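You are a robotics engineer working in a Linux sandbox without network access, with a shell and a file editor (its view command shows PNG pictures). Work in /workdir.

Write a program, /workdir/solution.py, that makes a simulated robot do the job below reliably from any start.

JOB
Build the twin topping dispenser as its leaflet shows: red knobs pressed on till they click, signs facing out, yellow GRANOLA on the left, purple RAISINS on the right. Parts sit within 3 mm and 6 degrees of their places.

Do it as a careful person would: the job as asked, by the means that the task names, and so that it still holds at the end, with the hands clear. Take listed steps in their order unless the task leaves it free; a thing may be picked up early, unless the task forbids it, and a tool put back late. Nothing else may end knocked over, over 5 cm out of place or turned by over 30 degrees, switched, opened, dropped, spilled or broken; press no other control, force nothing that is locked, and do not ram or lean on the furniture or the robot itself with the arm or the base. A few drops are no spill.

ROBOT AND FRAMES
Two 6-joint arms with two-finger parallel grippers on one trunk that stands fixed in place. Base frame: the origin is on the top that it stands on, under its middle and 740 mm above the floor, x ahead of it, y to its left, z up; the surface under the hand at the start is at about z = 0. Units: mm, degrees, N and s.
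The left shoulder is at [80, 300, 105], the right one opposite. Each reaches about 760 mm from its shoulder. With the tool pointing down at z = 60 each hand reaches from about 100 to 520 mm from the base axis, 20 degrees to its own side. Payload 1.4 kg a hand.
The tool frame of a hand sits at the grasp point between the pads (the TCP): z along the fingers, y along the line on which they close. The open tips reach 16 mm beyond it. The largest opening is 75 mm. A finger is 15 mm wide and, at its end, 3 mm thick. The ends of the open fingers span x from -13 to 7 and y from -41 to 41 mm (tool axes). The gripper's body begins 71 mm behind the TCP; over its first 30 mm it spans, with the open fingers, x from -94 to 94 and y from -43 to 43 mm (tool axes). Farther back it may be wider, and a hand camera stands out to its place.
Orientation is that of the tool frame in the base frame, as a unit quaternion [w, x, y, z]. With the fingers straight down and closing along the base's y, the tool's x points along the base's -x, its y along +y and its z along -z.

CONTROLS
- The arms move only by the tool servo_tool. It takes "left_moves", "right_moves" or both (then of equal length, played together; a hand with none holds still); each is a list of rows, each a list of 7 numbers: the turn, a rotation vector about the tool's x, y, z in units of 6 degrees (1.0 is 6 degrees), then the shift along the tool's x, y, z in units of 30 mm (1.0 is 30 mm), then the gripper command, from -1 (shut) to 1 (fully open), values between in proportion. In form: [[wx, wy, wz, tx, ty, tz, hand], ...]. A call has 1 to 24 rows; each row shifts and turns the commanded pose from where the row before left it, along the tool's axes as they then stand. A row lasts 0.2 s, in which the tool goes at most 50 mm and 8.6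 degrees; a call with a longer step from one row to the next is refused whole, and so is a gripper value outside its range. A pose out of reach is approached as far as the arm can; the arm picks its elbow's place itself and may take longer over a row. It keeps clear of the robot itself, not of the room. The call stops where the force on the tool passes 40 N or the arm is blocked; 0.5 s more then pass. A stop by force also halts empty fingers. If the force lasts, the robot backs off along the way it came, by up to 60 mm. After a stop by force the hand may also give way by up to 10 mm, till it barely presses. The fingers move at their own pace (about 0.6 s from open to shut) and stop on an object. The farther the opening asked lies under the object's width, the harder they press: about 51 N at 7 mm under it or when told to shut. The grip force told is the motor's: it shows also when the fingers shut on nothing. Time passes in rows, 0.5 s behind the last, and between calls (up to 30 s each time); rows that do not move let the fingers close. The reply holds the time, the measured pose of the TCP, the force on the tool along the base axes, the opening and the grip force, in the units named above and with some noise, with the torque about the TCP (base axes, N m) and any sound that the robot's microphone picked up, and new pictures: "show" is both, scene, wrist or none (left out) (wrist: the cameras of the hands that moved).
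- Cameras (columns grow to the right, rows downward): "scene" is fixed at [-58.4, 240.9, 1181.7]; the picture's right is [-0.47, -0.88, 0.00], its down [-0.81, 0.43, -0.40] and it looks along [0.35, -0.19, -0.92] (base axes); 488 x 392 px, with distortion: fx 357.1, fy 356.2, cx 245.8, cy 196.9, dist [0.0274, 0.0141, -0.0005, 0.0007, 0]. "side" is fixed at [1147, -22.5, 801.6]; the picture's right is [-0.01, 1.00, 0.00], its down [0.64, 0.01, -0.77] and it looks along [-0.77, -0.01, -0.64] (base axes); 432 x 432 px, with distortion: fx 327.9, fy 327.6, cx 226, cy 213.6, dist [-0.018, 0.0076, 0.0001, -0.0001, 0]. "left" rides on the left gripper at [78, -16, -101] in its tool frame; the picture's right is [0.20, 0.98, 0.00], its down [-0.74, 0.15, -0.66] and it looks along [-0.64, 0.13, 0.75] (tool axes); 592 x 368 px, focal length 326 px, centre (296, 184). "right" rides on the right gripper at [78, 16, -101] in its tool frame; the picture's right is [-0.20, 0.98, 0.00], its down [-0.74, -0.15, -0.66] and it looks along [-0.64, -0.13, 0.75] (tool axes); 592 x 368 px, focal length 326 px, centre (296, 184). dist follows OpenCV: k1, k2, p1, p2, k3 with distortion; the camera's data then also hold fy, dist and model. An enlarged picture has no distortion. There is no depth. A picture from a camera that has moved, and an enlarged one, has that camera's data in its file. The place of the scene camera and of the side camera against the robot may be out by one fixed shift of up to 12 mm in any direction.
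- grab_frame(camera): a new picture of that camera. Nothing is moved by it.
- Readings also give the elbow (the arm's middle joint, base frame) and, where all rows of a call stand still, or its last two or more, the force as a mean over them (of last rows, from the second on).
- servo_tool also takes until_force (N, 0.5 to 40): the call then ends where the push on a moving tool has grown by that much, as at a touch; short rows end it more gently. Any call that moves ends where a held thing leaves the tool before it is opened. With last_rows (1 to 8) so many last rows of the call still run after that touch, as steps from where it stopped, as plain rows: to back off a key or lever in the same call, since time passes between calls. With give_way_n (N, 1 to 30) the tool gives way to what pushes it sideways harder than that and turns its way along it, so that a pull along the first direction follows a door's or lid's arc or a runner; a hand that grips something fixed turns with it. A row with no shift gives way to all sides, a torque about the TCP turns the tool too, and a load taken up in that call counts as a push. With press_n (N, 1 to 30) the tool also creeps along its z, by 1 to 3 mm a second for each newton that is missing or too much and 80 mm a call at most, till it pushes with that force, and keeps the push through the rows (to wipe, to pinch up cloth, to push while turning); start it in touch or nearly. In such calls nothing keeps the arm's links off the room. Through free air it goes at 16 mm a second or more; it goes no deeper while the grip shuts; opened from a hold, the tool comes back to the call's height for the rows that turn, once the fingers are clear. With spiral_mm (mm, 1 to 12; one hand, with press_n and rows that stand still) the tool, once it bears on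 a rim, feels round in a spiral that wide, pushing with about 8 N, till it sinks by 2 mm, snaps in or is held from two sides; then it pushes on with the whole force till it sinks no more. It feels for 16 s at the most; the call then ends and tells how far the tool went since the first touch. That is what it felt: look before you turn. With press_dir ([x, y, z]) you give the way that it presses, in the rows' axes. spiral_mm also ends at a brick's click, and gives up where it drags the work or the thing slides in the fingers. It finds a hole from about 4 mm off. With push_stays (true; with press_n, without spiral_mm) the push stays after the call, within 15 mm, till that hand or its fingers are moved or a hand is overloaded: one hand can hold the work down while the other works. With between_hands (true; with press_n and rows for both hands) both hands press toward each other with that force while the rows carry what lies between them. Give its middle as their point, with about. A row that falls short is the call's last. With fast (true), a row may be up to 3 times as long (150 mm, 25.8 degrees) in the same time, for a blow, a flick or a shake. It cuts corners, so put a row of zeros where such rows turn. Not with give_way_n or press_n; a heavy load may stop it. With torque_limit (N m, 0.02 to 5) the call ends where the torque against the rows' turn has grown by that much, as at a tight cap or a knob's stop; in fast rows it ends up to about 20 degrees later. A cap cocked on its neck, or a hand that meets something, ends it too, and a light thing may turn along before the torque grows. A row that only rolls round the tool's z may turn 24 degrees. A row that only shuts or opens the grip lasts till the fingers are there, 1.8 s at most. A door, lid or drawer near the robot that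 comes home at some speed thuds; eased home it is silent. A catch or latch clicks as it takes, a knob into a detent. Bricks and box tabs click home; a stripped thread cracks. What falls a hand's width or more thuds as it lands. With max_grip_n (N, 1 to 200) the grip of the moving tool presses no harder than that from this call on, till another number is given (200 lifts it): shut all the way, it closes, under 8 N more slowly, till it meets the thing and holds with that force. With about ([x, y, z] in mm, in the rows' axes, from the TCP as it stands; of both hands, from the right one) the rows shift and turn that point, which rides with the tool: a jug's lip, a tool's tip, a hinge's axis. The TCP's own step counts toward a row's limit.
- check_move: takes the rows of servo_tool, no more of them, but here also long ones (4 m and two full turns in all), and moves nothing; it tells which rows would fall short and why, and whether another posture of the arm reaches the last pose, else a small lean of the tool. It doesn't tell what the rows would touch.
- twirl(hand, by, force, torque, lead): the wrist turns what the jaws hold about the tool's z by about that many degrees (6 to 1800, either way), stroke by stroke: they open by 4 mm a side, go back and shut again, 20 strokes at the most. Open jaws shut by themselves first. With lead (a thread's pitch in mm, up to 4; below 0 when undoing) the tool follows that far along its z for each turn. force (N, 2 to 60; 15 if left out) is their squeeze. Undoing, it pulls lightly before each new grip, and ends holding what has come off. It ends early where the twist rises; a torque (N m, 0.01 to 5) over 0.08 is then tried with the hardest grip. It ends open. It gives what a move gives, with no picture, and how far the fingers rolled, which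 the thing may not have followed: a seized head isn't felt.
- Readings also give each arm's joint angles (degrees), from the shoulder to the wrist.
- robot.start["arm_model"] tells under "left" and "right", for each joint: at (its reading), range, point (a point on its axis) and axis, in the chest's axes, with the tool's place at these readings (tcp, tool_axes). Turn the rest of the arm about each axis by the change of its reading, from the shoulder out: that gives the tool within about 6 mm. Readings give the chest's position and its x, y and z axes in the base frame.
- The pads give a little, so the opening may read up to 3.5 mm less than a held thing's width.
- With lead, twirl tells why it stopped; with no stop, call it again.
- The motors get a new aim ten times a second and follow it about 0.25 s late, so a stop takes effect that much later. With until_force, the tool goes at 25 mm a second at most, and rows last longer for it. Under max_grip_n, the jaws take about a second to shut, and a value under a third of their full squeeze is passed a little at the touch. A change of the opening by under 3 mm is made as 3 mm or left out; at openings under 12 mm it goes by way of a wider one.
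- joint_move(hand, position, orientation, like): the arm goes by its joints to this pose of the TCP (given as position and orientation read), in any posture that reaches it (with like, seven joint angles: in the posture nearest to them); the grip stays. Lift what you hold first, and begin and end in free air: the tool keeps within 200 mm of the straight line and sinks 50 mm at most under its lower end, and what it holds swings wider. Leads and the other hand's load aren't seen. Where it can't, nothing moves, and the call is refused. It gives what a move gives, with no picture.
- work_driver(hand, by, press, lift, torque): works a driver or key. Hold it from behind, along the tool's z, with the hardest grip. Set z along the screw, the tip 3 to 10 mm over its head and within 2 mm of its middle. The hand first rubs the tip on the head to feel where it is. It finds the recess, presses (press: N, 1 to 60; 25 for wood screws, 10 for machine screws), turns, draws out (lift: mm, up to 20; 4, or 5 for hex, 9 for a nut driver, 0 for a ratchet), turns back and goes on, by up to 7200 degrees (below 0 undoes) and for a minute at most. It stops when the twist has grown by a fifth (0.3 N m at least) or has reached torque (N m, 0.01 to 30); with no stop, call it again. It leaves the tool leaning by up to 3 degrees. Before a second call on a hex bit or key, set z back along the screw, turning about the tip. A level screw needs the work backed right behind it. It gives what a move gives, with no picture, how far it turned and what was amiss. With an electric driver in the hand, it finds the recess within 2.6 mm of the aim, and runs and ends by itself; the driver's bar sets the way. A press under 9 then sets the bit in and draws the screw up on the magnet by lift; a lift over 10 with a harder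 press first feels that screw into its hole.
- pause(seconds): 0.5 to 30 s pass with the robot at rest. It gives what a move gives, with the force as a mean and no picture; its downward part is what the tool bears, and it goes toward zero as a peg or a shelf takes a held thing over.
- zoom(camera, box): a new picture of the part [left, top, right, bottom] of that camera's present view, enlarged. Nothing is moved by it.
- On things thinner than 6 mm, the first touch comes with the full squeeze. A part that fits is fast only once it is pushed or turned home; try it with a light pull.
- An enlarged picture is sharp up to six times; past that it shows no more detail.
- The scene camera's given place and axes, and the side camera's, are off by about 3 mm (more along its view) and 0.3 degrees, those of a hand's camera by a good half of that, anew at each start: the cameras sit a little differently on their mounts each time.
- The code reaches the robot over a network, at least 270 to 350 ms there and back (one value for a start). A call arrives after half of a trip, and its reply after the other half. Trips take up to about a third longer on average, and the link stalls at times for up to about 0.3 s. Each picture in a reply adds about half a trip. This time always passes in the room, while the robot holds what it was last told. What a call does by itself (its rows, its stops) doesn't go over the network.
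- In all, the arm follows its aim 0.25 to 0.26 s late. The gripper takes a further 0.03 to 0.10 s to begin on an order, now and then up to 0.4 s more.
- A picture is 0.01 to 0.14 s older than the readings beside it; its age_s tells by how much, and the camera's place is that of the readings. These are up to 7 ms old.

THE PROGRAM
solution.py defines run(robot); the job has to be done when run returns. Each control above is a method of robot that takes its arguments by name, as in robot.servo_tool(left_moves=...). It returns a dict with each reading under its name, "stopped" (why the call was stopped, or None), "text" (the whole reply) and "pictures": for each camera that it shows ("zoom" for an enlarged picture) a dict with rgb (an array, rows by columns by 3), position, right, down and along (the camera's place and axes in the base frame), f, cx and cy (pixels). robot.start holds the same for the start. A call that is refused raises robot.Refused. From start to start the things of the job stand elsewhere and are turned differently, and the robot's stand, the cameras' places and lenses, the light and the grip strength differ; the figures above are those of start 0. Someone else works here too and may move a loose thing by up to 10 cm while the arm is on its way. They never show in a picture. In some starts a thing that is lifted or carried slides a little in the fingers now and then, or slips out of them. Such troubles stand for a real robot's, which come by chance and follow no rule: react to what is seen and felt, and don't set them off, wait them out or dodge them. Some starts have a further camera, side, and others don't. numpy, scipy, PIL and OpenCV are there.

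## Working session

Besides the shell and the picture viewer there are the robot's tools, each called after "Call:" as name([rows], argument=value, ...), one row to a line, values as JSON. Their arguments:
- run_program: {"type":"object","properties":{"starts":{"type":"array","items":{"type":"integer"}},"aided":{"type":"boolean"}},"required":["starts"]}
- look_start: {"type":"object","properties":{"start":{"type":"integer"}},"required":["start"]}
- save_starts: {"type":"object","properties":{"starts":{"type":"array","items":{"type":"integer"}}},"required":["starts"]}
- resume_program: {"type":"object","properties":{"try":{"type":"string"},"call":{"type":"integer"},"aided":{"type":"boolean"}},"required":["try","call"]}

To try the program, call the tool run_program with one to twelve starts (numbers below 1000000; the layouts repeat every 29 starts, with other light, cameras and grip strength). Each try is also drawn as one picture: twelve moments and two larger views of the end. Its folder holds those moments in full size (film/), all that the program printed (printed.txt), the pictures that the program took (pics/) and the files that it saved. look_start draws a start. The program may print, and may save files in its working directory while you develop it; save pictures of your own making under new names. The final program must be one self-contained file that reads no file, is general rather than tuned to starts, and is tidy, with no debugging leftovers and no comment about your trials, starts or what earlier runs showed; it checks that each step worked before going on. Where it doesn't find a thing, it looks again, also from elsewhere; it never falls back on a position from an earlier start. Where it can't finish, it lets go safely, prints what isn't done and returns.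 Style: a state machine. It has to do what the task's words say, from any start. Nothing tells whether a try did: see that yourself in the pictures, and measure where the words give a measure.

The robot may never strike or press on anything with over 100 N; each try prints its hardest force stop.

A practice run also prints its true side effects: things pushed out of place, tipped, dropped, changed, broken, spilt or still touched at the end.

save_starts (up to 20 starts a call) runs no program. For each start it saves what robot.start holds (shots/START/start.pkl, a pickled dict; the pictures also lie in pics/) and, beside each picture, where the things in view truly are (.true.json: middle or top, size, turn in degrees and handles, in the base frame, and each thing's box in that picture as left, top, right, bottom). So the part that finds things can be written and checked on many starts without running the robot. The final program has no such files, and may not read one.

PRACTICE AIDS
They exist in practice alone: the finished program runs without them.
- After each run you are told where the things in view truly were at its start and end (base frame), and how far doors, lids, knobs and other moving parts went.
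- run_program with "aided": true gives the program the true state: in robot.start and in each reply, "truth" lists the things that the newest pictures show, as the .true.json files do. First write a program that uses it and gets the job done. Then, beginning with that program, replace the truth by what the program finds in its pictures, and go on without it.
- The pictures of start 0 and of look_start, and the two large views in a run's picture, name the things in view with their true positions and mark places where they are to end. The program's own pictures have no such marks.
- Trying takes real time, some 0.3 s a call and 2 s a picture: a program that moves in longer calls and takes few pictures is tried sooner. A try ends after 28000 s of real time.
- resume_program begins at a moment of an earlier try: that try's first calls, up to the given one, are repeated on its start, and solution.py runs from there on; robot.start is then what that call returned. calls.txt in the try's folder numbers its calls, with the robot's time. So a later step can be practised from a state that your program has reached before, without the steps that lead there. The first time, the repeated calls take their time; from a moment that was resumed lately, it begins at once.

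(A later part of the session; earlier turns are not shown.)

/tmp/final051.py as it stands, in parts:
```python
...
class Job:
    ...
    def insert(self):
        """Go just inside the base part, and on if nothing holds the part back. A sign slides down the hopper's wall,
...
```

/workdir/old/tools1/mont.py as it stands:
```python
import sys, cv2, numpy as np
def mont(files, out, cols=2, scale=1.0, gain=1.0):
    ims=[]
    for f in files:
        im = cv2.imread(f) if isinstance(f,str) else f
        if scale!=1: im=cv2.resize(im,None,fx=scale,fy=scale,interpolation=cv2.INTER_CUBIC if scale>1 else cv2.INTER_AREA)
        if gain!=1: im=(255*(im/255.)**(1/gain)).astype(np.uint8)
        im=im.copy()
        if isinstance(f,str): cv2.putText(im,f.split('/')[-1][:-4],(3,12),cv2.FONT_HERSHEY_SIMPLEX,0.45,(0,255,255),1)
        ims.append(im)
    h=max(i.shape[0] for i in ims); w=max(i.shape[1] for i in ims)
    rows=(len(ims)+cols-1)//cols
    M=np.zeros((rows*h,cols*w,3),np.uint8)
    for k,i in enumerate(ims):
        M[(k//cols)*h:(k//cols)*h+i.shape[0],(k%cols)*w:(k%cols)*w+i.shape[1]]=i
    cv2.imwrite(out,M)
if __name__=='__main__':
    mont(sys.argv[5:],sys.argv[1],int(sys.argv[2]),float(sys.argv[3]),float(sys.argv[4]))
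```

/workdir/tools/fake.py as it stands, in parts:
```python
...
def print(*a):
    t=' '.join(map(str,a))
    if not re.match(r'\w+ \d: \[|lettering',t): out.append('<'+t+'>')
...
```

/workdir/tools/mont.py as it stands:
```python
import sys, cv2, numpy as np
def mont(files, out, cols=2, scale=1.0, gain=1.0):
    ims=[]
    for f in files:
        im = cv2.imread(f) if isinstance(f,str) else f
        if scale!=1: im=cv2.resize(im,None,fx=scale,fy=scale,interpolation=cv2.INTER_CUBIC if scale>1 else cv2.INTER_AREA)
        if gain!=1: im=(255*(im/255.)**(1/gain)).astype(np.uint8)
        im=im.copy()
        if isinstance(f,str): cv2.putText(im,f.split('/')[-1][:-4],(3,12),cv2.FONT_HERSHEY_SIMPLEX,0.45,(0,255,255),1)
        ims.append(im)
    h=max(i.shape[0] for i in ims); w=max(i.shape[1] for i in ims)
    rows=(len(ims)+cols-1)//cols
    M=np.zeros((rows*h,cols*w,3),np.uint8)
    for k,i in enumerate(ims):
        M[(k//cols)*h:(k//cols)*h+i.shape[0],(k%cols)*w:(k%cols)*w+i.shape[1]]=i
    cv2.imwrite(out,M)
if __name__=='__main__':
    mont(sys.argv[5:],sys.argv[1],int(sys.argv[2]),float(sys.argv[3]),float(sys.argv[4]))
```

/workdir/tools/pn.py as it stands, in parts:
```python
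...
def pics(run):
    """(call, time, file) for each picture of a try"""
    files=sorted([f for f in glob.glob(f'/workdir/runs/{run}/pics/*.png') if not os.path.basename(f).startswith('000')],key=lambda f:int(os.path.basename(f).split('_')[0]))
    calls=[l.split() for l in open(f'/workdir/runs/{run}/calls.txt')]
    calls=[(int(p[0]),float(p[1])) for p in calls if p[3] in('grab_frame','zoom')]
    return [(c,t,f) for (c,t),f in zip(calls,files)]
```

Call:
run_program(starts=[148,149,150,151,152,153,154,155,175,176], aided=false)

```text
start 148: the program ran to its end; ended at 1799 s after 1008 calls; force stops 0; side effects: none; picture: runs/051_start148/film.png
truly, at the start (base frame, mm): dispenser stand middle [233.0, 67.0, 54.0], turned -177.0 degrees; catch pan middle [385.0, 440.0, 11.0], turned 174.0 degrees; black chute middle [185.0, 254.0, 19.0], turned 143.0 degrees; wheel housing middle [377.0, 317.0, 20.0], turned -92.0 degrees; paddle wheel middle [466.0, 188.0, 21.0], turned -81.0 degrees; clear hopper middle [555.0, 510.0, 53.0], turned -149.0 degrees; granola sign middle [437.0, 72.0, 22.0], turned -67.0 degrees; hopper cover middle [485.0, 295.0, 16.0], turned -90.0 degrees; catch pan middle [326.0, -196.0, 11.0], turned -105.0 degrees; black chute middle [277.0, -83.0, 19.0], turned 52.0 degrees; wheel housing middle [178.0, -160.0, 20.0], turned -173.0 degrees; paddle wheel middle [482.0, -14.0, 21.0], turned -85.0 degrees; clear hopper middle [455.0, -343.0, 53.0], turned -122.0 degrees; raisins sign middle [484.0, 93.0, 22.0], turned -67.0 degrees; hopper cover middle [485.0, -115.0, 16.0], turned -90.0 degrees; red knob middle [203.0, 373.0, 15.0], turned 22.0 degrees
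truly, at the end (base frame, mm): dispenser stand middle [233.0, 67.0, 54.0], turned -177.0 degrees; catch pan middle [166.0, 90.0, 21.0], turned -176.0 degrees; black chute middle [167.0, 64.0, 76.0], turned 40.0 degrees; wheel housing middle [298.0, 71.0, 115.0], turned -176.0 degrees; paddle wheel middle [168.0, 73.0, 127.0], turned -177.0 degrees; clear hopper middle [299.0, 75.0, 180.0], turned -175.0 degrees; granola sign middle [295.0, 122.0, 213.0], turned -175.0 degrees; hopper cover middle [167.0, 63.0, 241.0], turned -177.0 degrees; catch pan middle [296.0, 99.0, 21.0], turned -177.0 degrees; black chute middle [300.0, 71.0, 76.0], turned 87.0 degrees; wheel housing middle [168.0, 63.0, 115.0], turned -177.0 degrees; paddle wheel middle [298.0, 82.0, 127.0], turned -175.0 degrees; clear hopper middle [167.0, 66.0, 180.0], turned -177.0 degrees; raisins sign middle [166.0, 113.0, 213.0], turned -177.0 degrees; hopper cover middle [298.0, 71.0, 241.0], turned -85.0 degrees; red knob middle [295.0, 125.0, 127.0], turned 5.0 degrees
grasp: the fingers met something

start 149: the program ran to its end; ended at 1584 s after 952 calls; force stops 0; side effects: none; picture: runs/051_start149/film.png
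truly, at the start (base frame, mm): dispenser stand middle [342.0, -323.0, 54.0], turned -94.0 degrees; catch pan middle [302.0, 66.0, 11.0], turned -61.0 degrees; black chute middle [165.0, -281.0, 19.0], turned -13.0 degrees; wheel housing middle [234.0, -97.0, 20.0], turned -37.0 degrees; paddle wheel middle [492.0, -212.0, 21.0], turned -89.0 degrees; clear hopper middle [534.0, 55.0, 53.0], turned 99.0 degrees; granola sign middle [460.0, -287.0, 22.0], turned -91.0 degrees; hopper cover middle [401.0, -105.0, 16.0], turned -167.0 degrees; catch pan middle [378.0, -700.0, 11.0], turned 115.0 degrees; black chute middle [213.0, -588.0, 19.0], turned 161.0 degrees; wheel housing middle [337.0, -534.0, 20.0], turned -154.0 degrees; paddle wheel middle [485.0, -410.0, 21.0], turned -90.0 degrees; clear hopper middle [591.0, -628.0, 53.0], turned -178.0 degrees; raisins sign middle [512.0, -288.0, 22.0], turned -91.0 degrees; hopper cover middle [493.0, -509.0, 16.0], turned -178.0 degrees; red knob middle [43.0, -140.0, 15.0], turned -47.0 degrees
truly, at the end (base frame, mm): dispenser stand middle [342.0, -323.0, 54.0], turned -94.0 degrees; catch pan middle [319.0, -255.0, 21.0], turned -93.0 degrees; black chute middle [337.0, -388.0, 76.0], turned 86.0 degrees; wheel housing middle [338.0, -389.0, 115.0], turned -94.0 degrees; paddle wheel middle [329.0, -388.0, 127.0], turned -95.0 degrees; clear hopper middle [335.0, -388.0, 180.0], turned -94.0 degrees; granola sign middle [296.0, -253.0, 213.0], turned -93.0 degrees; hopper cover middle [338.0, -389.0, 241.0], turned 176.0 degrees; catch pan middle [311.0, -387.0, 21.0], turned -94.0 degrees; black chute middle [346.0, -259.0, 76.0], turned -141.0 degrees; wheel housing middle [346.0, -257.0, 115.0], turned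 -93.0 degrees; paddle wheel middle [337.0, -258.0, 127.0], turned -93.0 degrees; clear hopper middle [343.0, -257.0, 180.0], turned -93.0 degrees; raisins sign middle [288.0, -384.0, 213.0], turned -94.0 degrees; hopper cover middle [347.0, -257.0, 241.0], turned 177.0 degrees; red knob middle [287.0, -384.0, 127.0], turned -96.0 degrees
approach: the knob isn't where it was

start 150: the program ran to its end; ended at 1692 s after 985 calls; force stops 0; side effects: none; picture: runs/051_start150/film.png
truly, at the start (base frame, mm): dispenser stand middle [302.0, -46.0, 54.0], turned -89.0 degrees; catch pan middle [231.0, 361.0, 11.0], turned -84.0 degrees; black chute middle [34.0, 157.0, 19.0], turned -93.0 degrees; wheel housing middle [243.0, 142.0, 20.0], turned 11.0 degrees; paddle wheel middle [458.0, 101.0, 21.0], turned -106.0 degrees; clear hopper middle [559.0, 331.0, 53.0], turned 17.0 degrees; granola sign middle [447.0, 7.0, 22.0], turned -105.0 degrees; hopper cover middle [390.0, 213.0, 16.0], turned -23.0 degrees; catch pan middle [189.0, -403.0, 11.0], turned 99.0 degrees; black chute middle [481.0, -242.0, 19.0], turned 91.0 degrees; wheel housing middle [218.0, -238.0, 20.0], turned -110.0 degrees; paddle wheel middle [480.0, -172.0, 21.0], turned -89.0 degrees; clear hopper middle [435.0, -366.0, 53.0], turned 78.0 degrees; raisins sign middle [497.0, -7.0, 22.0], turned -105.0 degrees; hopper cover middle [620.0, -419.0, 16.0], turned 64.0 degrees; red knob middle [93.0, -5.0, 15.0], turned -3.0 degrees
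truly, at the end (base frame, mm): dispenser stand middle [302.0, -46.0, 54.0], turned -89.0 degrees; catch pan middle [277.0, -113.0, 21.0], turned -88.0 degrees; black chute middle [299.0, 19.0, 76.0], turned -105.0 degrees; wheel housing middle [300.0, 20.0, 115.0], turned 92.0 degrees; paddle wheel middle [289.0, 20.0, 127.0], turned -88.0 degrees; clear hopper middle [300.0, -113.0, 180.0], turned -89.0 degrees; granola sign middle [250.0, 20.0, 213.0], turned -87.0 degrees; hopper cover middle [305.0, -113.0, 241.0], turned -88.0 degrees; catch pan middle [273.0, 20.0, 21.0], turned -89.0 degrees; black chute middle [302.0, -113.0, 76.0], turned 76.0 degrees; wheel housing middle [303.0, -113.0, 115.0], turned -89.0 degrees; paddle wheel middle [292.0, -112.0, 127.0], turned -88.0 degrees; clear hopper middle [297.0, 20.0, 180.0], turned -88.0 degrees; raisins sign middle [255.0, -114.0, 213.0], turned -89.0 degrees; hopper cover middle [301.0, 19.0, 241.0], turned 92.0 degrees; red knob middle [249.0, -114.0, 126.0], turned 93.0 degrees

start 151: the program ran to its end; ended at 1055 s after 458 calls; force stops 0; side effects: none; picture: runs/051_start151/film.png
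truly, at the start (base frame, mm): dispenser stand middle [327.0, -163.0, 54.0], turned -80.0 degrees; catch pan middle [363.0, 225.0, 11.0], turned 91.0 degrees; black chute middle [265.0, 91.0, 19.0], turned 5.0 degrees; wheel housing middle [170.0, 207.0, 20.0], turned 67.0 degrees; paddle wheel middle [379.0, 71.0, 21.0], turned -127.0 degrees; clear hopper middle [525.0, 263.0, 53.0], turned 82.0 degrees; granola sign middle [467.0, -124.0, 22.0], turned -91.0 degrees; hopper cover middle [492.0, 92.0, 16.0], turned -88.0 degrees; catch pan middle [289.0, -399.0, 11.0], turned 22.0 degrees; black chute middle [179.0, -140.0, 19.0], turned -93.0 degrees; wheel housing middle [106.0, -436.0, 20.0], turned 34.0 degrees; paddle wheel middle [493.0, -215.0, 21.0], turned -94.0 degrees; clear hopper middle [522.0, -556.0, 53.0], turned -101.0 degrees; raisins sign middle [519.0, -124.0, 22.0], turned -91.0 degrees; hopper cover middle [481.0, -420.0, 16.0], turned -157.0 degrees; red knob middle [142.0, -54.0, 15.0], turned -71.0 degrees
truly, at the end (base frame, mm): dispenser stand middle [327.0, -163.0, 54.0], turned -80.0 degrees; catch pan middle [453.0, 212.0, 14.0], turned -102.0 degrees; black chute middle [265.0, 91.0, 19.0], turned 5.0 degrees; wheel housing middle [170.0, 207.0, 20.0], turned 67.0 degrees; paddle wheel middle [330.0, 28.0, 21.0], turned -126.0 degrees; clear hopper middle [527.0, 268.0, 53.0], turned 77.0 degrees; granola sign middle [467.0, -124.0, 22.0], turned -91.0 degrees; hopper cover middle [493.0, 91.0, 16.0], turned -88.0 degrees; catch pan middle [312.0, -234.0, 21.0], turned -81.0 degrees; black chute middle [179.0, -140.0, 19.0], turned -93.0 degrees; wheel housing middle [106.0, -436.0, 20.0], turned 34.0 degrees; paddle wheel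 middle [493.0, -215.0, 21.0], turned -94.0 degrees; clear hopper middle [522.0, -556.0, 53.0], turned -101.0 degrees; raisins sign middle [519.0, -124.0, 22.0], turned -91.0 degrees; hopper cover middle [481.0, -420.0, 16.0], turned -157.0 degrees; red knob middle [142.0, -54.0, 15.0], turned -71.0 degrees
carry: the move stopped: stopped in row 8 (left hand): the held thing left the tool; the commanded pose is now the measured one
choose: no hand can bring the pan to its place
choose: no hand can bring the pan to its place
choose: no hand can bring the pan to its place
choose: no hand can bring the pan to its place
choose: no hand can bring the pan to its place
choose: no hand can bring the pan to its place
choose: no hand can bring the pan to its place
choose: no hand can bring the pan to its place
choose: no hand can bring the pan to its place
choose: no hand can bring the pan to its place
choose: no hand can bring the pan to its place
grasp: the fingers shut to 0.0 mm
choose: no hand can bring the pan to its place
choose: no hand can bring the pan to its place
choose: no hand can bring the pan to its place
choose: no hand can bring the pan to its place
not done: pan and the steps that follow

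start 152: the program ran to its end; ended at 1365 s after 822 calls; force stops 0; side effects: none; picture: runs/051_start152/film.png
truly, at the start (base frame, mm): dispenser stand middle [267.0, -58.0, 54.0], turned -83.0 degrees; catch pan middle [256.0, 312.0, 11.0], turned -17.0 degrees; black chute middle [144.0, 128.0, 19.0], turned 179.0 degrees; wheel housing middle [33.0, 122.0, 20.0], turned 98.0 degrees; paddle wheel middle [450.0, 14.0, 21.0], turned -109.0 degrees; clear hopper middle [517.0, 269.0, 53.0], turned -74.0 degrees; granola sign middle [403.0, -77.0, 22.0], turned -95.0 degrees; hopper cover middle [334.0, 157.0, 16.0], turned -90.0 degrees; catch pan middle [358.0, -515.0, 11.0], turned -90.0 degrees; black chute middle [2.0, -167.0, 19.0], turned 93.0 degrees; wheel housing middle [203.0, -276.0, 20.0], turned 152.0 degrees; paddle wheel middle [447.0, -166.0, 21.0], turned -91.0 degrees; clear hopper middle [550.0, -401.0, 53.0], turned -112.0 degrees; raisins sign middle [455.0, -82.0, 22.0], turned -95.0 degrees; hopper cover middle [448.0, -260.0, 16.0], turned -90.0 degrees; red knob middle [66.0, -74.0, 15.0], turned 25.0 degrees
truly, at the end (base frame, mm): dispenser stand middle [267.0, -58.0, 54.0], turned -83.0 degrees; catch pan middle [249.0, -127.0, 21.0], turned -83.0 degrees; black chute middle [274.0, -124.0, 76.0], turned 110.0 degrees; wheel housing middle [259.0, 8.0, 115.0], turned -83.0 degrees; paddle wheel middle [248.0, 6.0, 127.0], turned -83.0 degrees; clear hopper middle [256.0, 8.0, 180.0], turned -83.0 degrees; granola sign middle [211.0, 2.0, 213.0], turned -83.0 degrees; hopper cover middle [260.0, 8.0, 241.0], turned -173.0 degrees; catch pan middle [233.0, 3.0, 21.0], turned -83.0 degrees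; black chute middle [259.0, 7.0, 76.0], turned -80.0 degrees; wheel housing middle [274.0, -124.0, 115.0], turned 97.0 degrees; paddle wheel middle [264.0, -125.0, 127.0], turned -83.0 degrees; clear hopper middle [271.0, -124.0, 180.0], turned -83.0 degrees; raisins sign middle [225.0, -131.0, 213.0], turned -83.0 degrees; hopper cover middle [275.0, -122.0, 241.0], turned -83.0 degrees; red knob middle [221.0, -130.0, 127.0], turned -85.0 degrees

start 153: the program ran to its end; ended at 1511 s after 893 calls; force stops 0; side effects: none; picture: runs/051_start153/film.png
truly, at the start (base frame, mm): dispenser stand middle [344.0, -24.0, 54.0], turned -89.0 degrees; catch pan middle [321.0, 359.0, 11.0], turned 33.0 degrees; black chute middle [201.0, 227.0, 19.0], turned -178.0 degrees; wheel housing middle [334.0, 197.0, 20.0], turned 138.0 degrees; paddle wheel middle [488.0, 110.0, 21.0], turned -83.0 degrees; clear hopper middle [632.0, 378.0, 53.0], turned -164.0 degrees; granola sign middle [459.0, -10.0, 22.0], turned -90.0 degrees; hopper cover middle [476.0, 224.0, 16.0], turned -96.0 degrees; catch pan middle [356.0, -294.0, 11.0], turned -140.0 degrees; black chute middle [188.0, 66.0, 19.0], turned 97.0 degrees; wheel housing middle [547.0, -242.0, 20.0], turned -158.0 degrees; paddle wheel middle [491.0, -139.0, 21.0], turned -92.0 degrees; clear hopper middle [557.0, -445.0, 53.0], turned 13.0 degrees; raisins sign middle [511.0, -10.0, 22.0], turned -90.0 degrees; hopper cover middle [161.0, -160.0, 16.0], turned -141.0 degrees; red knob middle [96.0, 111.0, 15.0], turned 62.0 degrees
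truly, at the end (base frame, mm): dispenser stand middle [344.0, -24.0, 54.0], turned -89.0 degrees; catch pan middle [318.0, -91.0, 21.0], turned -89.0 degrees; black chute middle [342.0, 41.0, 76.0], turned -163.0 degrees; wheel housing middle [344.0, -91.0, 115.0], turned 91.0 degrees; paddle wheel middle [330.0, 42.0, 127.0], turned -88.0 degrees; clear hopper middle [338.0, 43.0, 180.0], turned -88.0 degrees; granola sign middle [291.0, 41.0, 213.0], turned -88.0 degrees; hopper cover middle [345.0, -91.0, 241.0], turned -178.0 degrees; catch pan middle [316.0, 40.0, 21.0], turned -89.0 degrees; black chute middle [346.0, -90.0, 76.0], turned 24.0 degrees; wheel housing middle [342.0, 42.0, 115.0], turned -89.0 degrees; paddle wheel middle [333.0, -91.0, 127.0], turned -89.0 degrees; clear hopper middle [340.0, -90.0, 180.0], turned -88.0 degrees; raisins sign middle [294.0, -91.0, 213.0], turned -88.0 degrees; hopper cover middle [342.0, 43.0, 241.0], turned -88.0 degrees; red knob middle [288.0, 41.0, 127.0], turned 91.0 degrees
approach: the housing isn't where it was

start 154: the program ran to its end; ended at 1986 s after 1031 calls; force stops 0; side effects: none; picture: runs/051_start154/film.png
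truly, at the start (base frame, mm): dispenser stand middle [306.0, -353.0, 54.0], turned 87.0 degrees; catch pan middle [308.0, 55.0, 11.0], turned -82.0 degrees; black chute middle [228.0, -145.0, 19.0], turned 49.0 degrees; wheel housing middle [82.0, -109.0, 20.0], turned -75.0 degrees; paddle wheel middle [452.0, -210.0, 21.0], turned -84.0 degrees; clear hopper middle [594.0, 32.0, 53.0], turned -83.0 degrees; granola sign middle [426.0, -292.0, 22.0], turned -93.0 degrees; hopper cover middle [463.0, -107.0, 16.0], turned 0.0 degrees; catch pan middle [216.0, -752.0, 11.0], turned 170.0 degrees; black chute middle [116.0, -592.0, 19.0], turned 178.0 degrees; wheel housing middle [158.0, -370.0, 20.0], turned -105.0 degrees; paddle wheel middle [456.0, -456.0, 21.0], turned -72.0 degrees; clear hopper middle [607.0, -664.0, 53.0], turned -126.0 degrees; raisins sign middle [478.0, -295.0, 22.0], turned -93.0 degrees; hopper cover middle [399.0, -581.0, 16.0], turned -112.0 degrees; red knob middle [255.0, -41.0, 15.0], turned -81.0 degrees
truly, at the end (base frame, mm): dispenser stand middle [306.0, -353.0, 54.0], turned 87.0 degrees; catch pan middle [328.0, -420.0, 24.0], turned 87.0 degrees; black chute middle [303.0, -418.0, 76.0], turned 16.0 degrees; wheel housing middle [310.0, -287.0, 115.0], turned -94.0 degrees; paddle wheel middle [320.0, -287.0, 127.0], turned 86.0 degrees; clear hopper middle [313.0, -288.0, 180.0], turned 86.0 degrees; granola sign middle [352.0, -421.0, 213.0], turned 87.0 degrees; hopper cover middle [302.0, -420.0, 241.0], turned -3.0 degrees; catch pan middle [337.0, -288.0, 21.0], turned 87.0 degrees; black chute middle [311.0, -288.0, 76.0], turned -110.0 degrees; wheel housing middle [303.0, -419.0, 115.0], turned 87.0 degrees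; paddle wheel middle [311.0, -420.0, 127.0], turned 87.0 degrees; clear hopper middle [306.0, -420.0, 180.0], turned 87.0 degrees; raisins sign middle [360.0, -291.0, 213.0], turned 87.0 degrees; hopper cover middle [309.0, -287.0, 241.0], turned -93.0 degrees; red knob middle [363.0, -290.0, 127.0], turned -93.0 degrees

start 155: the program ran to its end; ended at 1650 s after 975 calls; force stops 0; side effects: none; picture: runs/051_start155/film.png
truly, at the start (base frame, mm): dispenser stand middle [226.0, -101.0, 54.0], turned -104.0 degrees; catch pan middle [310.0, 204.0, 11.0], turned -82.0 degrees; black chute middle [135.0, 141.0, 19.0], turned -38.0 degrees; wheel housing middle [289.0, 313.0, 20.0], turned 173.0 degrees; paddle wheel middle [451.0, -10.0, 21.0], turned -93.0 degrees; clear hopper middle [522.0, 259.0, 53.0], turned 153.0 degrees; granola sign middle [414.0, -119.0, 22.0], turned -72.0 degrees; hopper cover middle [460.0, 92.0, 16.0], turned 107.0 degrees; catch pan middle [467.0, -521.0, 11.0], turned -52.0 degrees; black chute middle [298.0, -331.0, 19.0], turned 95.0 degrees; wheel housing middle [228.0, -498.0, 20.0], turned 140.0 degrees; paddle wheel middle [412.0, -207.0, 21.0], turned -100.0 degrees; clear hopper middle [626.0, -468.0, 53.0], turned -55.0 degrees; raisins sign middle [463.0, -103.0, 22.0], turned -72.0 degrees; hopper cover middle [409.0, -328.0, 16.0], turned -21.0 degrees; red knob middle [241.0, 82.0, 15.0], turned -86.0 degrees
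truly, at the end (base frame, mm): dispenser stand middle [226.0, -101.0, 54.0], turned -104.0 degrees; catch pan middle [216.0, -32.0, 21.0], turned -104.0 degrees; black chute middle [242.0, -38.0, 76.0], turned -38.0 degrees; wheel housing middle [243.0, -38.0, 115.0], turned 76.0 degrees; paddle wheel middle [233.0, -35.0, 127.0], turned -104.0 degrees; clear hopper middle [239.0, -37.0, 180.0], turned -103.0 degrees; granola sign middle [194.0, -27.0, 213.0], turned -103.0 degrees; hopper cover middle [209.0, -165.0, 241.0], turned 76.0 degrees; catch pan middle [184.0, -158.0, 21.0], turned -104.0 degrees; black chute middle [209.0, -166.0, 76.0], turned 173.0 degrees; wheel housing middle [209.0, -166.0, 115.0], turned -104.0 degrees; paddle wheel middle [199.0, -164.0, 127.0], turned -104.0 degrees; clear hopper middle [205.0, -164.0, 180.0], turned -104.0 degrees; raisins sign middle [160.0, -153.0, 213.0], turned -104.0 degrees; hopper cover middle [243.0, -37.0, 241.0], turned 77.0 degrees; red knob middle [191.0, -24.0, 127.0], turned -104.0 degrees

start 175: the program ran to its end; ended at 2006 s after 1185 calls; force stops 0; side effects: none; picture: runs/051_start175/film.png
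truly, at the start (base frame, mm): dispenser stand middle [290.0, -342.0, 54.0], turned 178.0 degrees; catch pan middle [396.0, 42.0, 11.0], turned -78.0 degrees; black chute middle [167.0, -149.0, 19.0], turned 1.0 degrees; wheel housing middle [284.0, -206.0, 20.0], turned 156.0 degrees; paddle wheel middle [490.0, -213.0, 21.0], turned -94.0 degrees; clear hopper middle [546.0, 39.0, 53.0], turned -177.0 degrees; granola sign middle [470.0, -332.0, 22.0], turned -90.0 degrees; hopper cover middle [484.0, -110.0, 16.0], turned 82.0 degrees; catch pan middle [354.0, -677.0, 11.0], turned -21.0 degrees; black chute middle [67.0, -489.0, 19.0], turned -114.0 degrees; wheel housing middle [333.0, -533.0, 20.0], turned -49.0 degrees; paddle wheel middle [485.0, -416.0, 21.0], turned -85.0 degrees; clear hopper middle [603.0, -648.0, 53.0], turned 77.0 degrees; raisins sign middle [522.0, -332.0, 22.0], turned -90.0 degrees; hopper cover middle [485.0, -515.0, 16.0], turned -90.0 degrees; red knob middle [270.0, -78.0, 15.0], turned -60.0 degrees
truly, at the end (base frame, mm): dispenser stand middle [290.0, -342.0, 54.0], turned 178.0 degrees; catch pan middle [226.0, -314.0, 21.0], turned 178.0 degrees; black chute middle [224.0, -339.0, 76.0], turned -29.0 degrees; wheel housing middle [225.0, -341.0, 115.0], turned 178.0 degrees; clear hopper middle [224.0, -337.0, 180.0], turned 178.0 degrees; hopper cover middle [224.0, -340.0, 241.0], turned 88.0 degrees; catch pan middle [356.0, -318.0, 21.0], turned 178.0 degrees; black chute middle [356.0, -343.0, 76.0], turned 51.0 degrees; wheel housing middle [356.0, -345.0, 115.0], turned -1.0 degrees; paddle wheel middle [356.0, -334.0, 127.0], turned 179.0 degrees; clear hopper middle [356.0, -341.0, 180.0], turned 179.0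 degrees; raisins sign middle [225.0, -291.0, 213.0], turned 178.0 degrees; hopper cover middle [356.0, -345.0, 241.0], turned -91.0 degrees; red knob middle [226.0, -289.0, 127.0], turned -1.0 degrees; red knob middle [357.0, -292.0, 127.0], turned 179.0 degrees

start 176: the program ran to its end; ended at 1566 s after 920 calls; force stops 0; side effects: none; picture: runs/051_start176/film.png
truly, at the start (base frame, mm): dispenser stand middle [328.0, -203.0, 54.0], turned -94.0 degrees; catch pan middle [198.0, 156.0, 11.0], turned 88.0 degrees; black chute middle [193.0, -15.0, 19.0], turned 2.0 degrees; wheel housing middle [325.0, 68.0, 20.0], turned 50.0 degrees; paddle wheel middle [490.0, -141.0, 21.0], turned -92.0 degrees; clear hopper middle [628.0, 91.0, 53.0], turned -20.0 degrees; granola sign middle [447.0, -224.0, 22.0], turned -90.0 degrees; hopper cover middle [464.0, 19.0, 16.0], turned -81.0 degrees; catch pan middle [330.0, -645.0, 11.0], turned 68.0 degrees; black chute middle [166.0, -430.0, 19.0], turned -15.0 degrees; wheel housing middle [156.0, -331.0, 20.0], turned -163.0 degrees; paddle wheel middle [482.0, -308.0, 21.0], turned -88.0 degrees; clear hopper middle [534.0, -555.0, 53.0], turned -18.0 degrees; raisins sign middle [499.0, -225.0, 22.0], turned -90.0 degrees; hopper cover middle [311.0, -469.0, 16.0], turned 104.0 degrees; red knob middle [80.0, -81.0, 15.0], turned -144.0 degrees
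truly, at the end (base frame, mm): dispenser stand middle [327.0, -204.0, 54.0], turned -95.0 degrees; catch pan middle [294.0, -267.0, 21.0], turned -95.0 degrees; black chute middle [322.0, -271.0, 76.0], turned -55.0 degrees; wheel housing middle [322.0, -271.0, 115.0], turned -95.0 degrees; paddle wheel middle [320.0, -138.0, 127.0], turned -94.0 degrees; clear hopper middle [328.0, -139.0, 180.0], turned -95.0 degrees; granola sign middle [282.0, -133.0, 213.0], turned -96.0 degrees; hopper cover middle [323.0, -270.0, 241.0], turned -95.0 degrees; catch pan middle [305.0, -135.0, 21.0], turned -94.0 degrees; black chute middle [331.0, -139.0, 76.0], turned 75.0 degrees; wheel housing middle [331.0, -139.0, 115.0], turned -95.0 degrees; paddle wheel middle [313.0, -270.0, 127.0], turned -95.0 degrees; clear hopper middle [318.0, -271.0, 180.0], turned -95.0 degrees; raisins sign middle [272.0, -268.0, 213.0], turned -95.0 degrees; hopper cover middle [332.0, -140.0, 241.0], turned 174.0 degrees; red knob middle [271.0, -266.0, 127.0], turned 85.0 degrees
```

```bash
cd /workdir
cat tools/ends.py | head -40; cat tools/last.py; ls runs/051_start151/film | head -30; ls runs/051_start151/pics | tail -30
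```

```text
# ends.py file : lines "start name x y z yaw; ..." -> worst offsets in the stand's frame
import sys,numpy as np
NOM=dict(pan=(-26.5,20.6,360),chute=(0,76.4,0),housing=(0,115.4,180),wheel=(-10.5,127.6,360),hopper=(-3.9,180.6,360),granola=(-50.7,213,360),raisins=(-50.7,213,360),cover=(0,241.5,90),knob=(-53,127.6,180))
for line in open(sys.argv[1]):
    n,rest=line.split(':');T=[p.split() for p in rest.split(';')];S=np.array(T[0][1:],float);a=np.radians(S[3]);R=np.array([[np.cos(a),-np.sin(a)],[np.sin(a),np.cos(a)]]);out=[]
    for k,*v in T[1:]:
        v=np.array(v,float);x,y=(v[:2]-S[:2])@R;ny,nz,per=NOM[k];sx={'granola':-1,'raisins':1}.get(k,np.sign(x))
        out.append((np.linalg.norm([x-66*sx,y-ny,v[2]-nz]),abs((v[3]-S[3]+per/2)%per-per/2) if per else 0,k))
    w=max(out);print(n,len(out),'worst %.1f mm (%s)'%(w[0],w[2]),'worst turn %.0f'%max(o[1] for o in out))
# last.py run : for each start, the hand picture near the end that shows most red + yellow + purple
import sys,glob,cv2,numpy as np,re
sys.path.insert(0,'/workdir/tools');from mont import mont
ims=[]
for d in sorted(glob.glob(f'/workdir/runs/{sys.argv[1]}_start*')):
    ps=sorted(glob.glob(d+'/pics/*.png'),key=lambda p:int(re.findall(r'(\d+)_[^/]*$',p)[0]))[-18:];best=[]
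    for p in ps:
        im=cv2.imread(p);b,g,r=np.moveaxis(im.astype(int),-1,0)
        red=np.uint8((r>1.9*g)&(r>1.9*b)&(r>80)&(abs(g-b)<.25*r));n,l,st,_=cv2.connectedComponentsWithStats(red);a=np.sort(st[1:,4])[::-1]
        yel=((r>1.6*b)&(g>1.4*b)&(g>.72*r)&(g<r)&(r>90)).sum();pur=((b>1.3*g)&(r>1.1*g)&(b>50)).sum()
        best.append((min(a[1] if len(a)>1 else 0,yel,pur),p))
    p=max(best)[1];im=cv2.imread(p);im=cv2.resize(im,(480,int(480*im.shape[0]/im.shape[1])))[:300];cv2.putText(im,d[-3:],(3,16),0,.6,(0,255,255),2);ims.append(im[...,::-1] if len(sys.argv)>2 else im)
mont(ims,'/workdir/v/a.png',3)
00_0s.png
01_51s.png
02_82s.png
03_136s.png
04_188s.png
05_236s.png
06_297s.png
07_372s.png
08_485s.png
09_687s.png
10_861s.png
11_1055s.png
484_zoom.json
484_zoom.png
485_left.json
485_left.png
489_zoom.json
489_zoom.png
490_zoom.json
490_zoom.png
491_zoom.json
491_zoom.png
492_zoom.json
492_zoom.png
493_zoom.json
493_zoom.png
494_zoom.json
494_zoom.png
495_zoom.json
495_zoom.png
496_zoom.json
496_zoom.png
497_zoom.json
497_zoom.png
500_left.json
500_left.png
501_zoom.json
501_zoom.png
502_zoom.json
502_zoom.png
503_left.json
503_left.png
```

View /workdir/runs/051_start151/film.png

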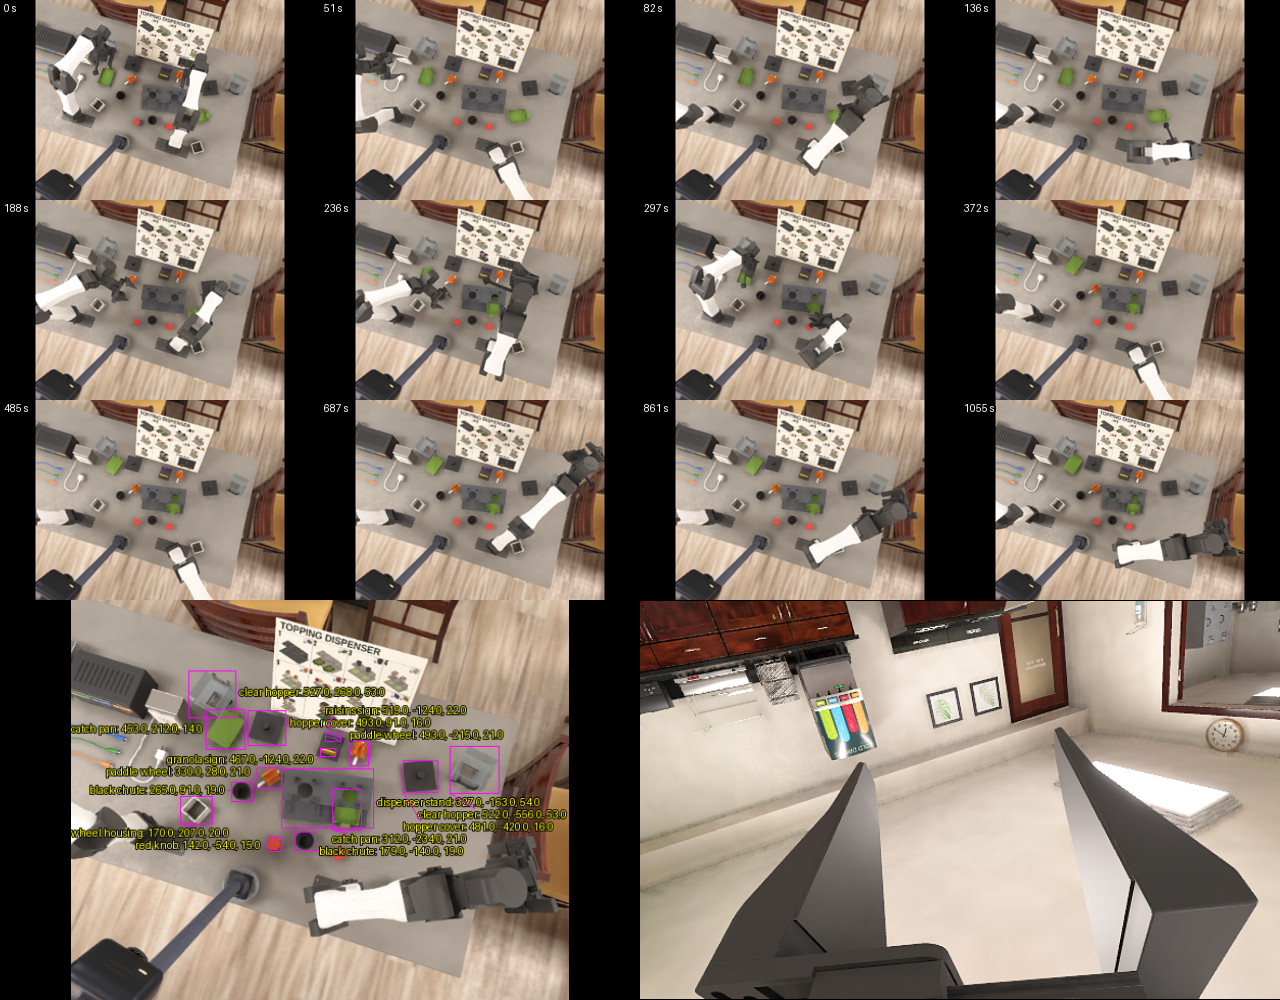

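View /workdir/runs/051_start154/film.png

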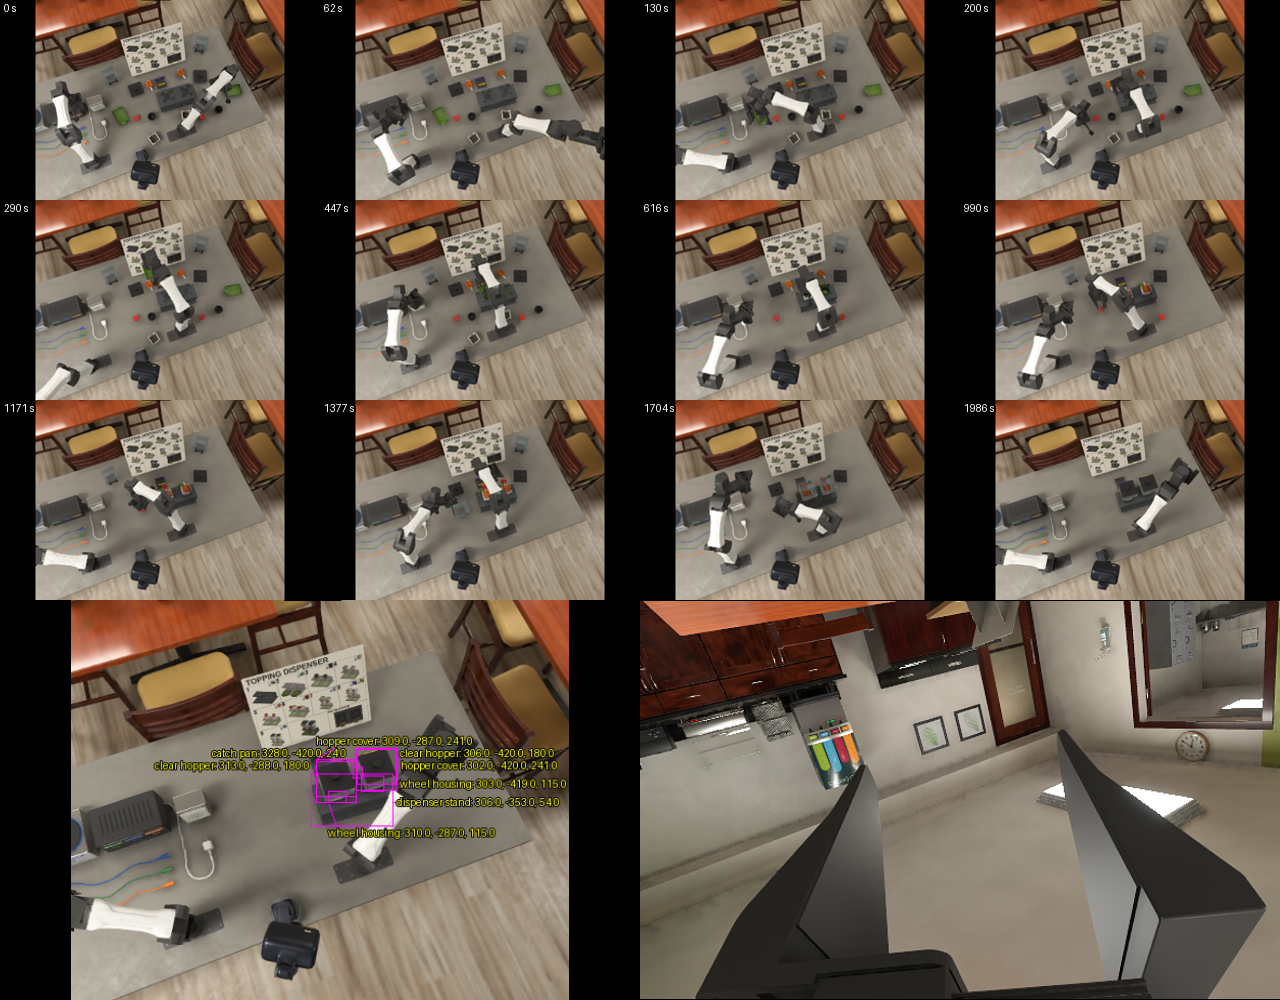

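```bash
cd /workdir; cat tools/pn.py; python - <<'E'
import sys;sys.path.insert(0,'tools')
from pn import pics
from mont import mont
import cv2,numpy as np
P=pics('runs/051_start154')
sel=[p for p in P if 250<p[1]<520]
for p in sel: print(p[0],p[1],p[2].split('/')[-1],end=' | ')
print()
for p in P[-12:]: print(p[0],p[1],p[2].split('/')[-1],end=' | ')
mont([p[2] for p in P[-6:]],'v/b.png',3)
E
python tools/last.py 051
```

```text
import glob,os
def pics(run):
    """(call, time, file) for each picture of a try"""
    files=sorted([f for f in glob.glob(f'/workdir/runs/{run}/pics/*.png') if not os.path.basename(f).startswith('000')],key=lambda f:int(os.path.basename(f).split('_')[0]))
    calls=[l.split() for l in open(f'/workdir/runs/{run}/calls.txt')]
    calls=[(int(p[0]),float(p[1])) for p in calls if p[3] in('grab_frame','zoom')]
    return [(c,t,f) for (c,t),f in zip(calls,files)]Traceback (most recent call last):
  File "<stdin>", line 5, in <module>
  File "/workdir/tools/pn.py", line 5, in pics
    calls=[l.split() for l in open(f'/workdir/runs/{run}/calls.txt')]
                              ~~~~^^^^^^^^^^^^^^^^^^^^^^^^^^^^^^^^^^
FileNotFoundError: [Errno 2] No such file or directory: '/workdir/runs/runs/051_start154/calls.txt'
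```

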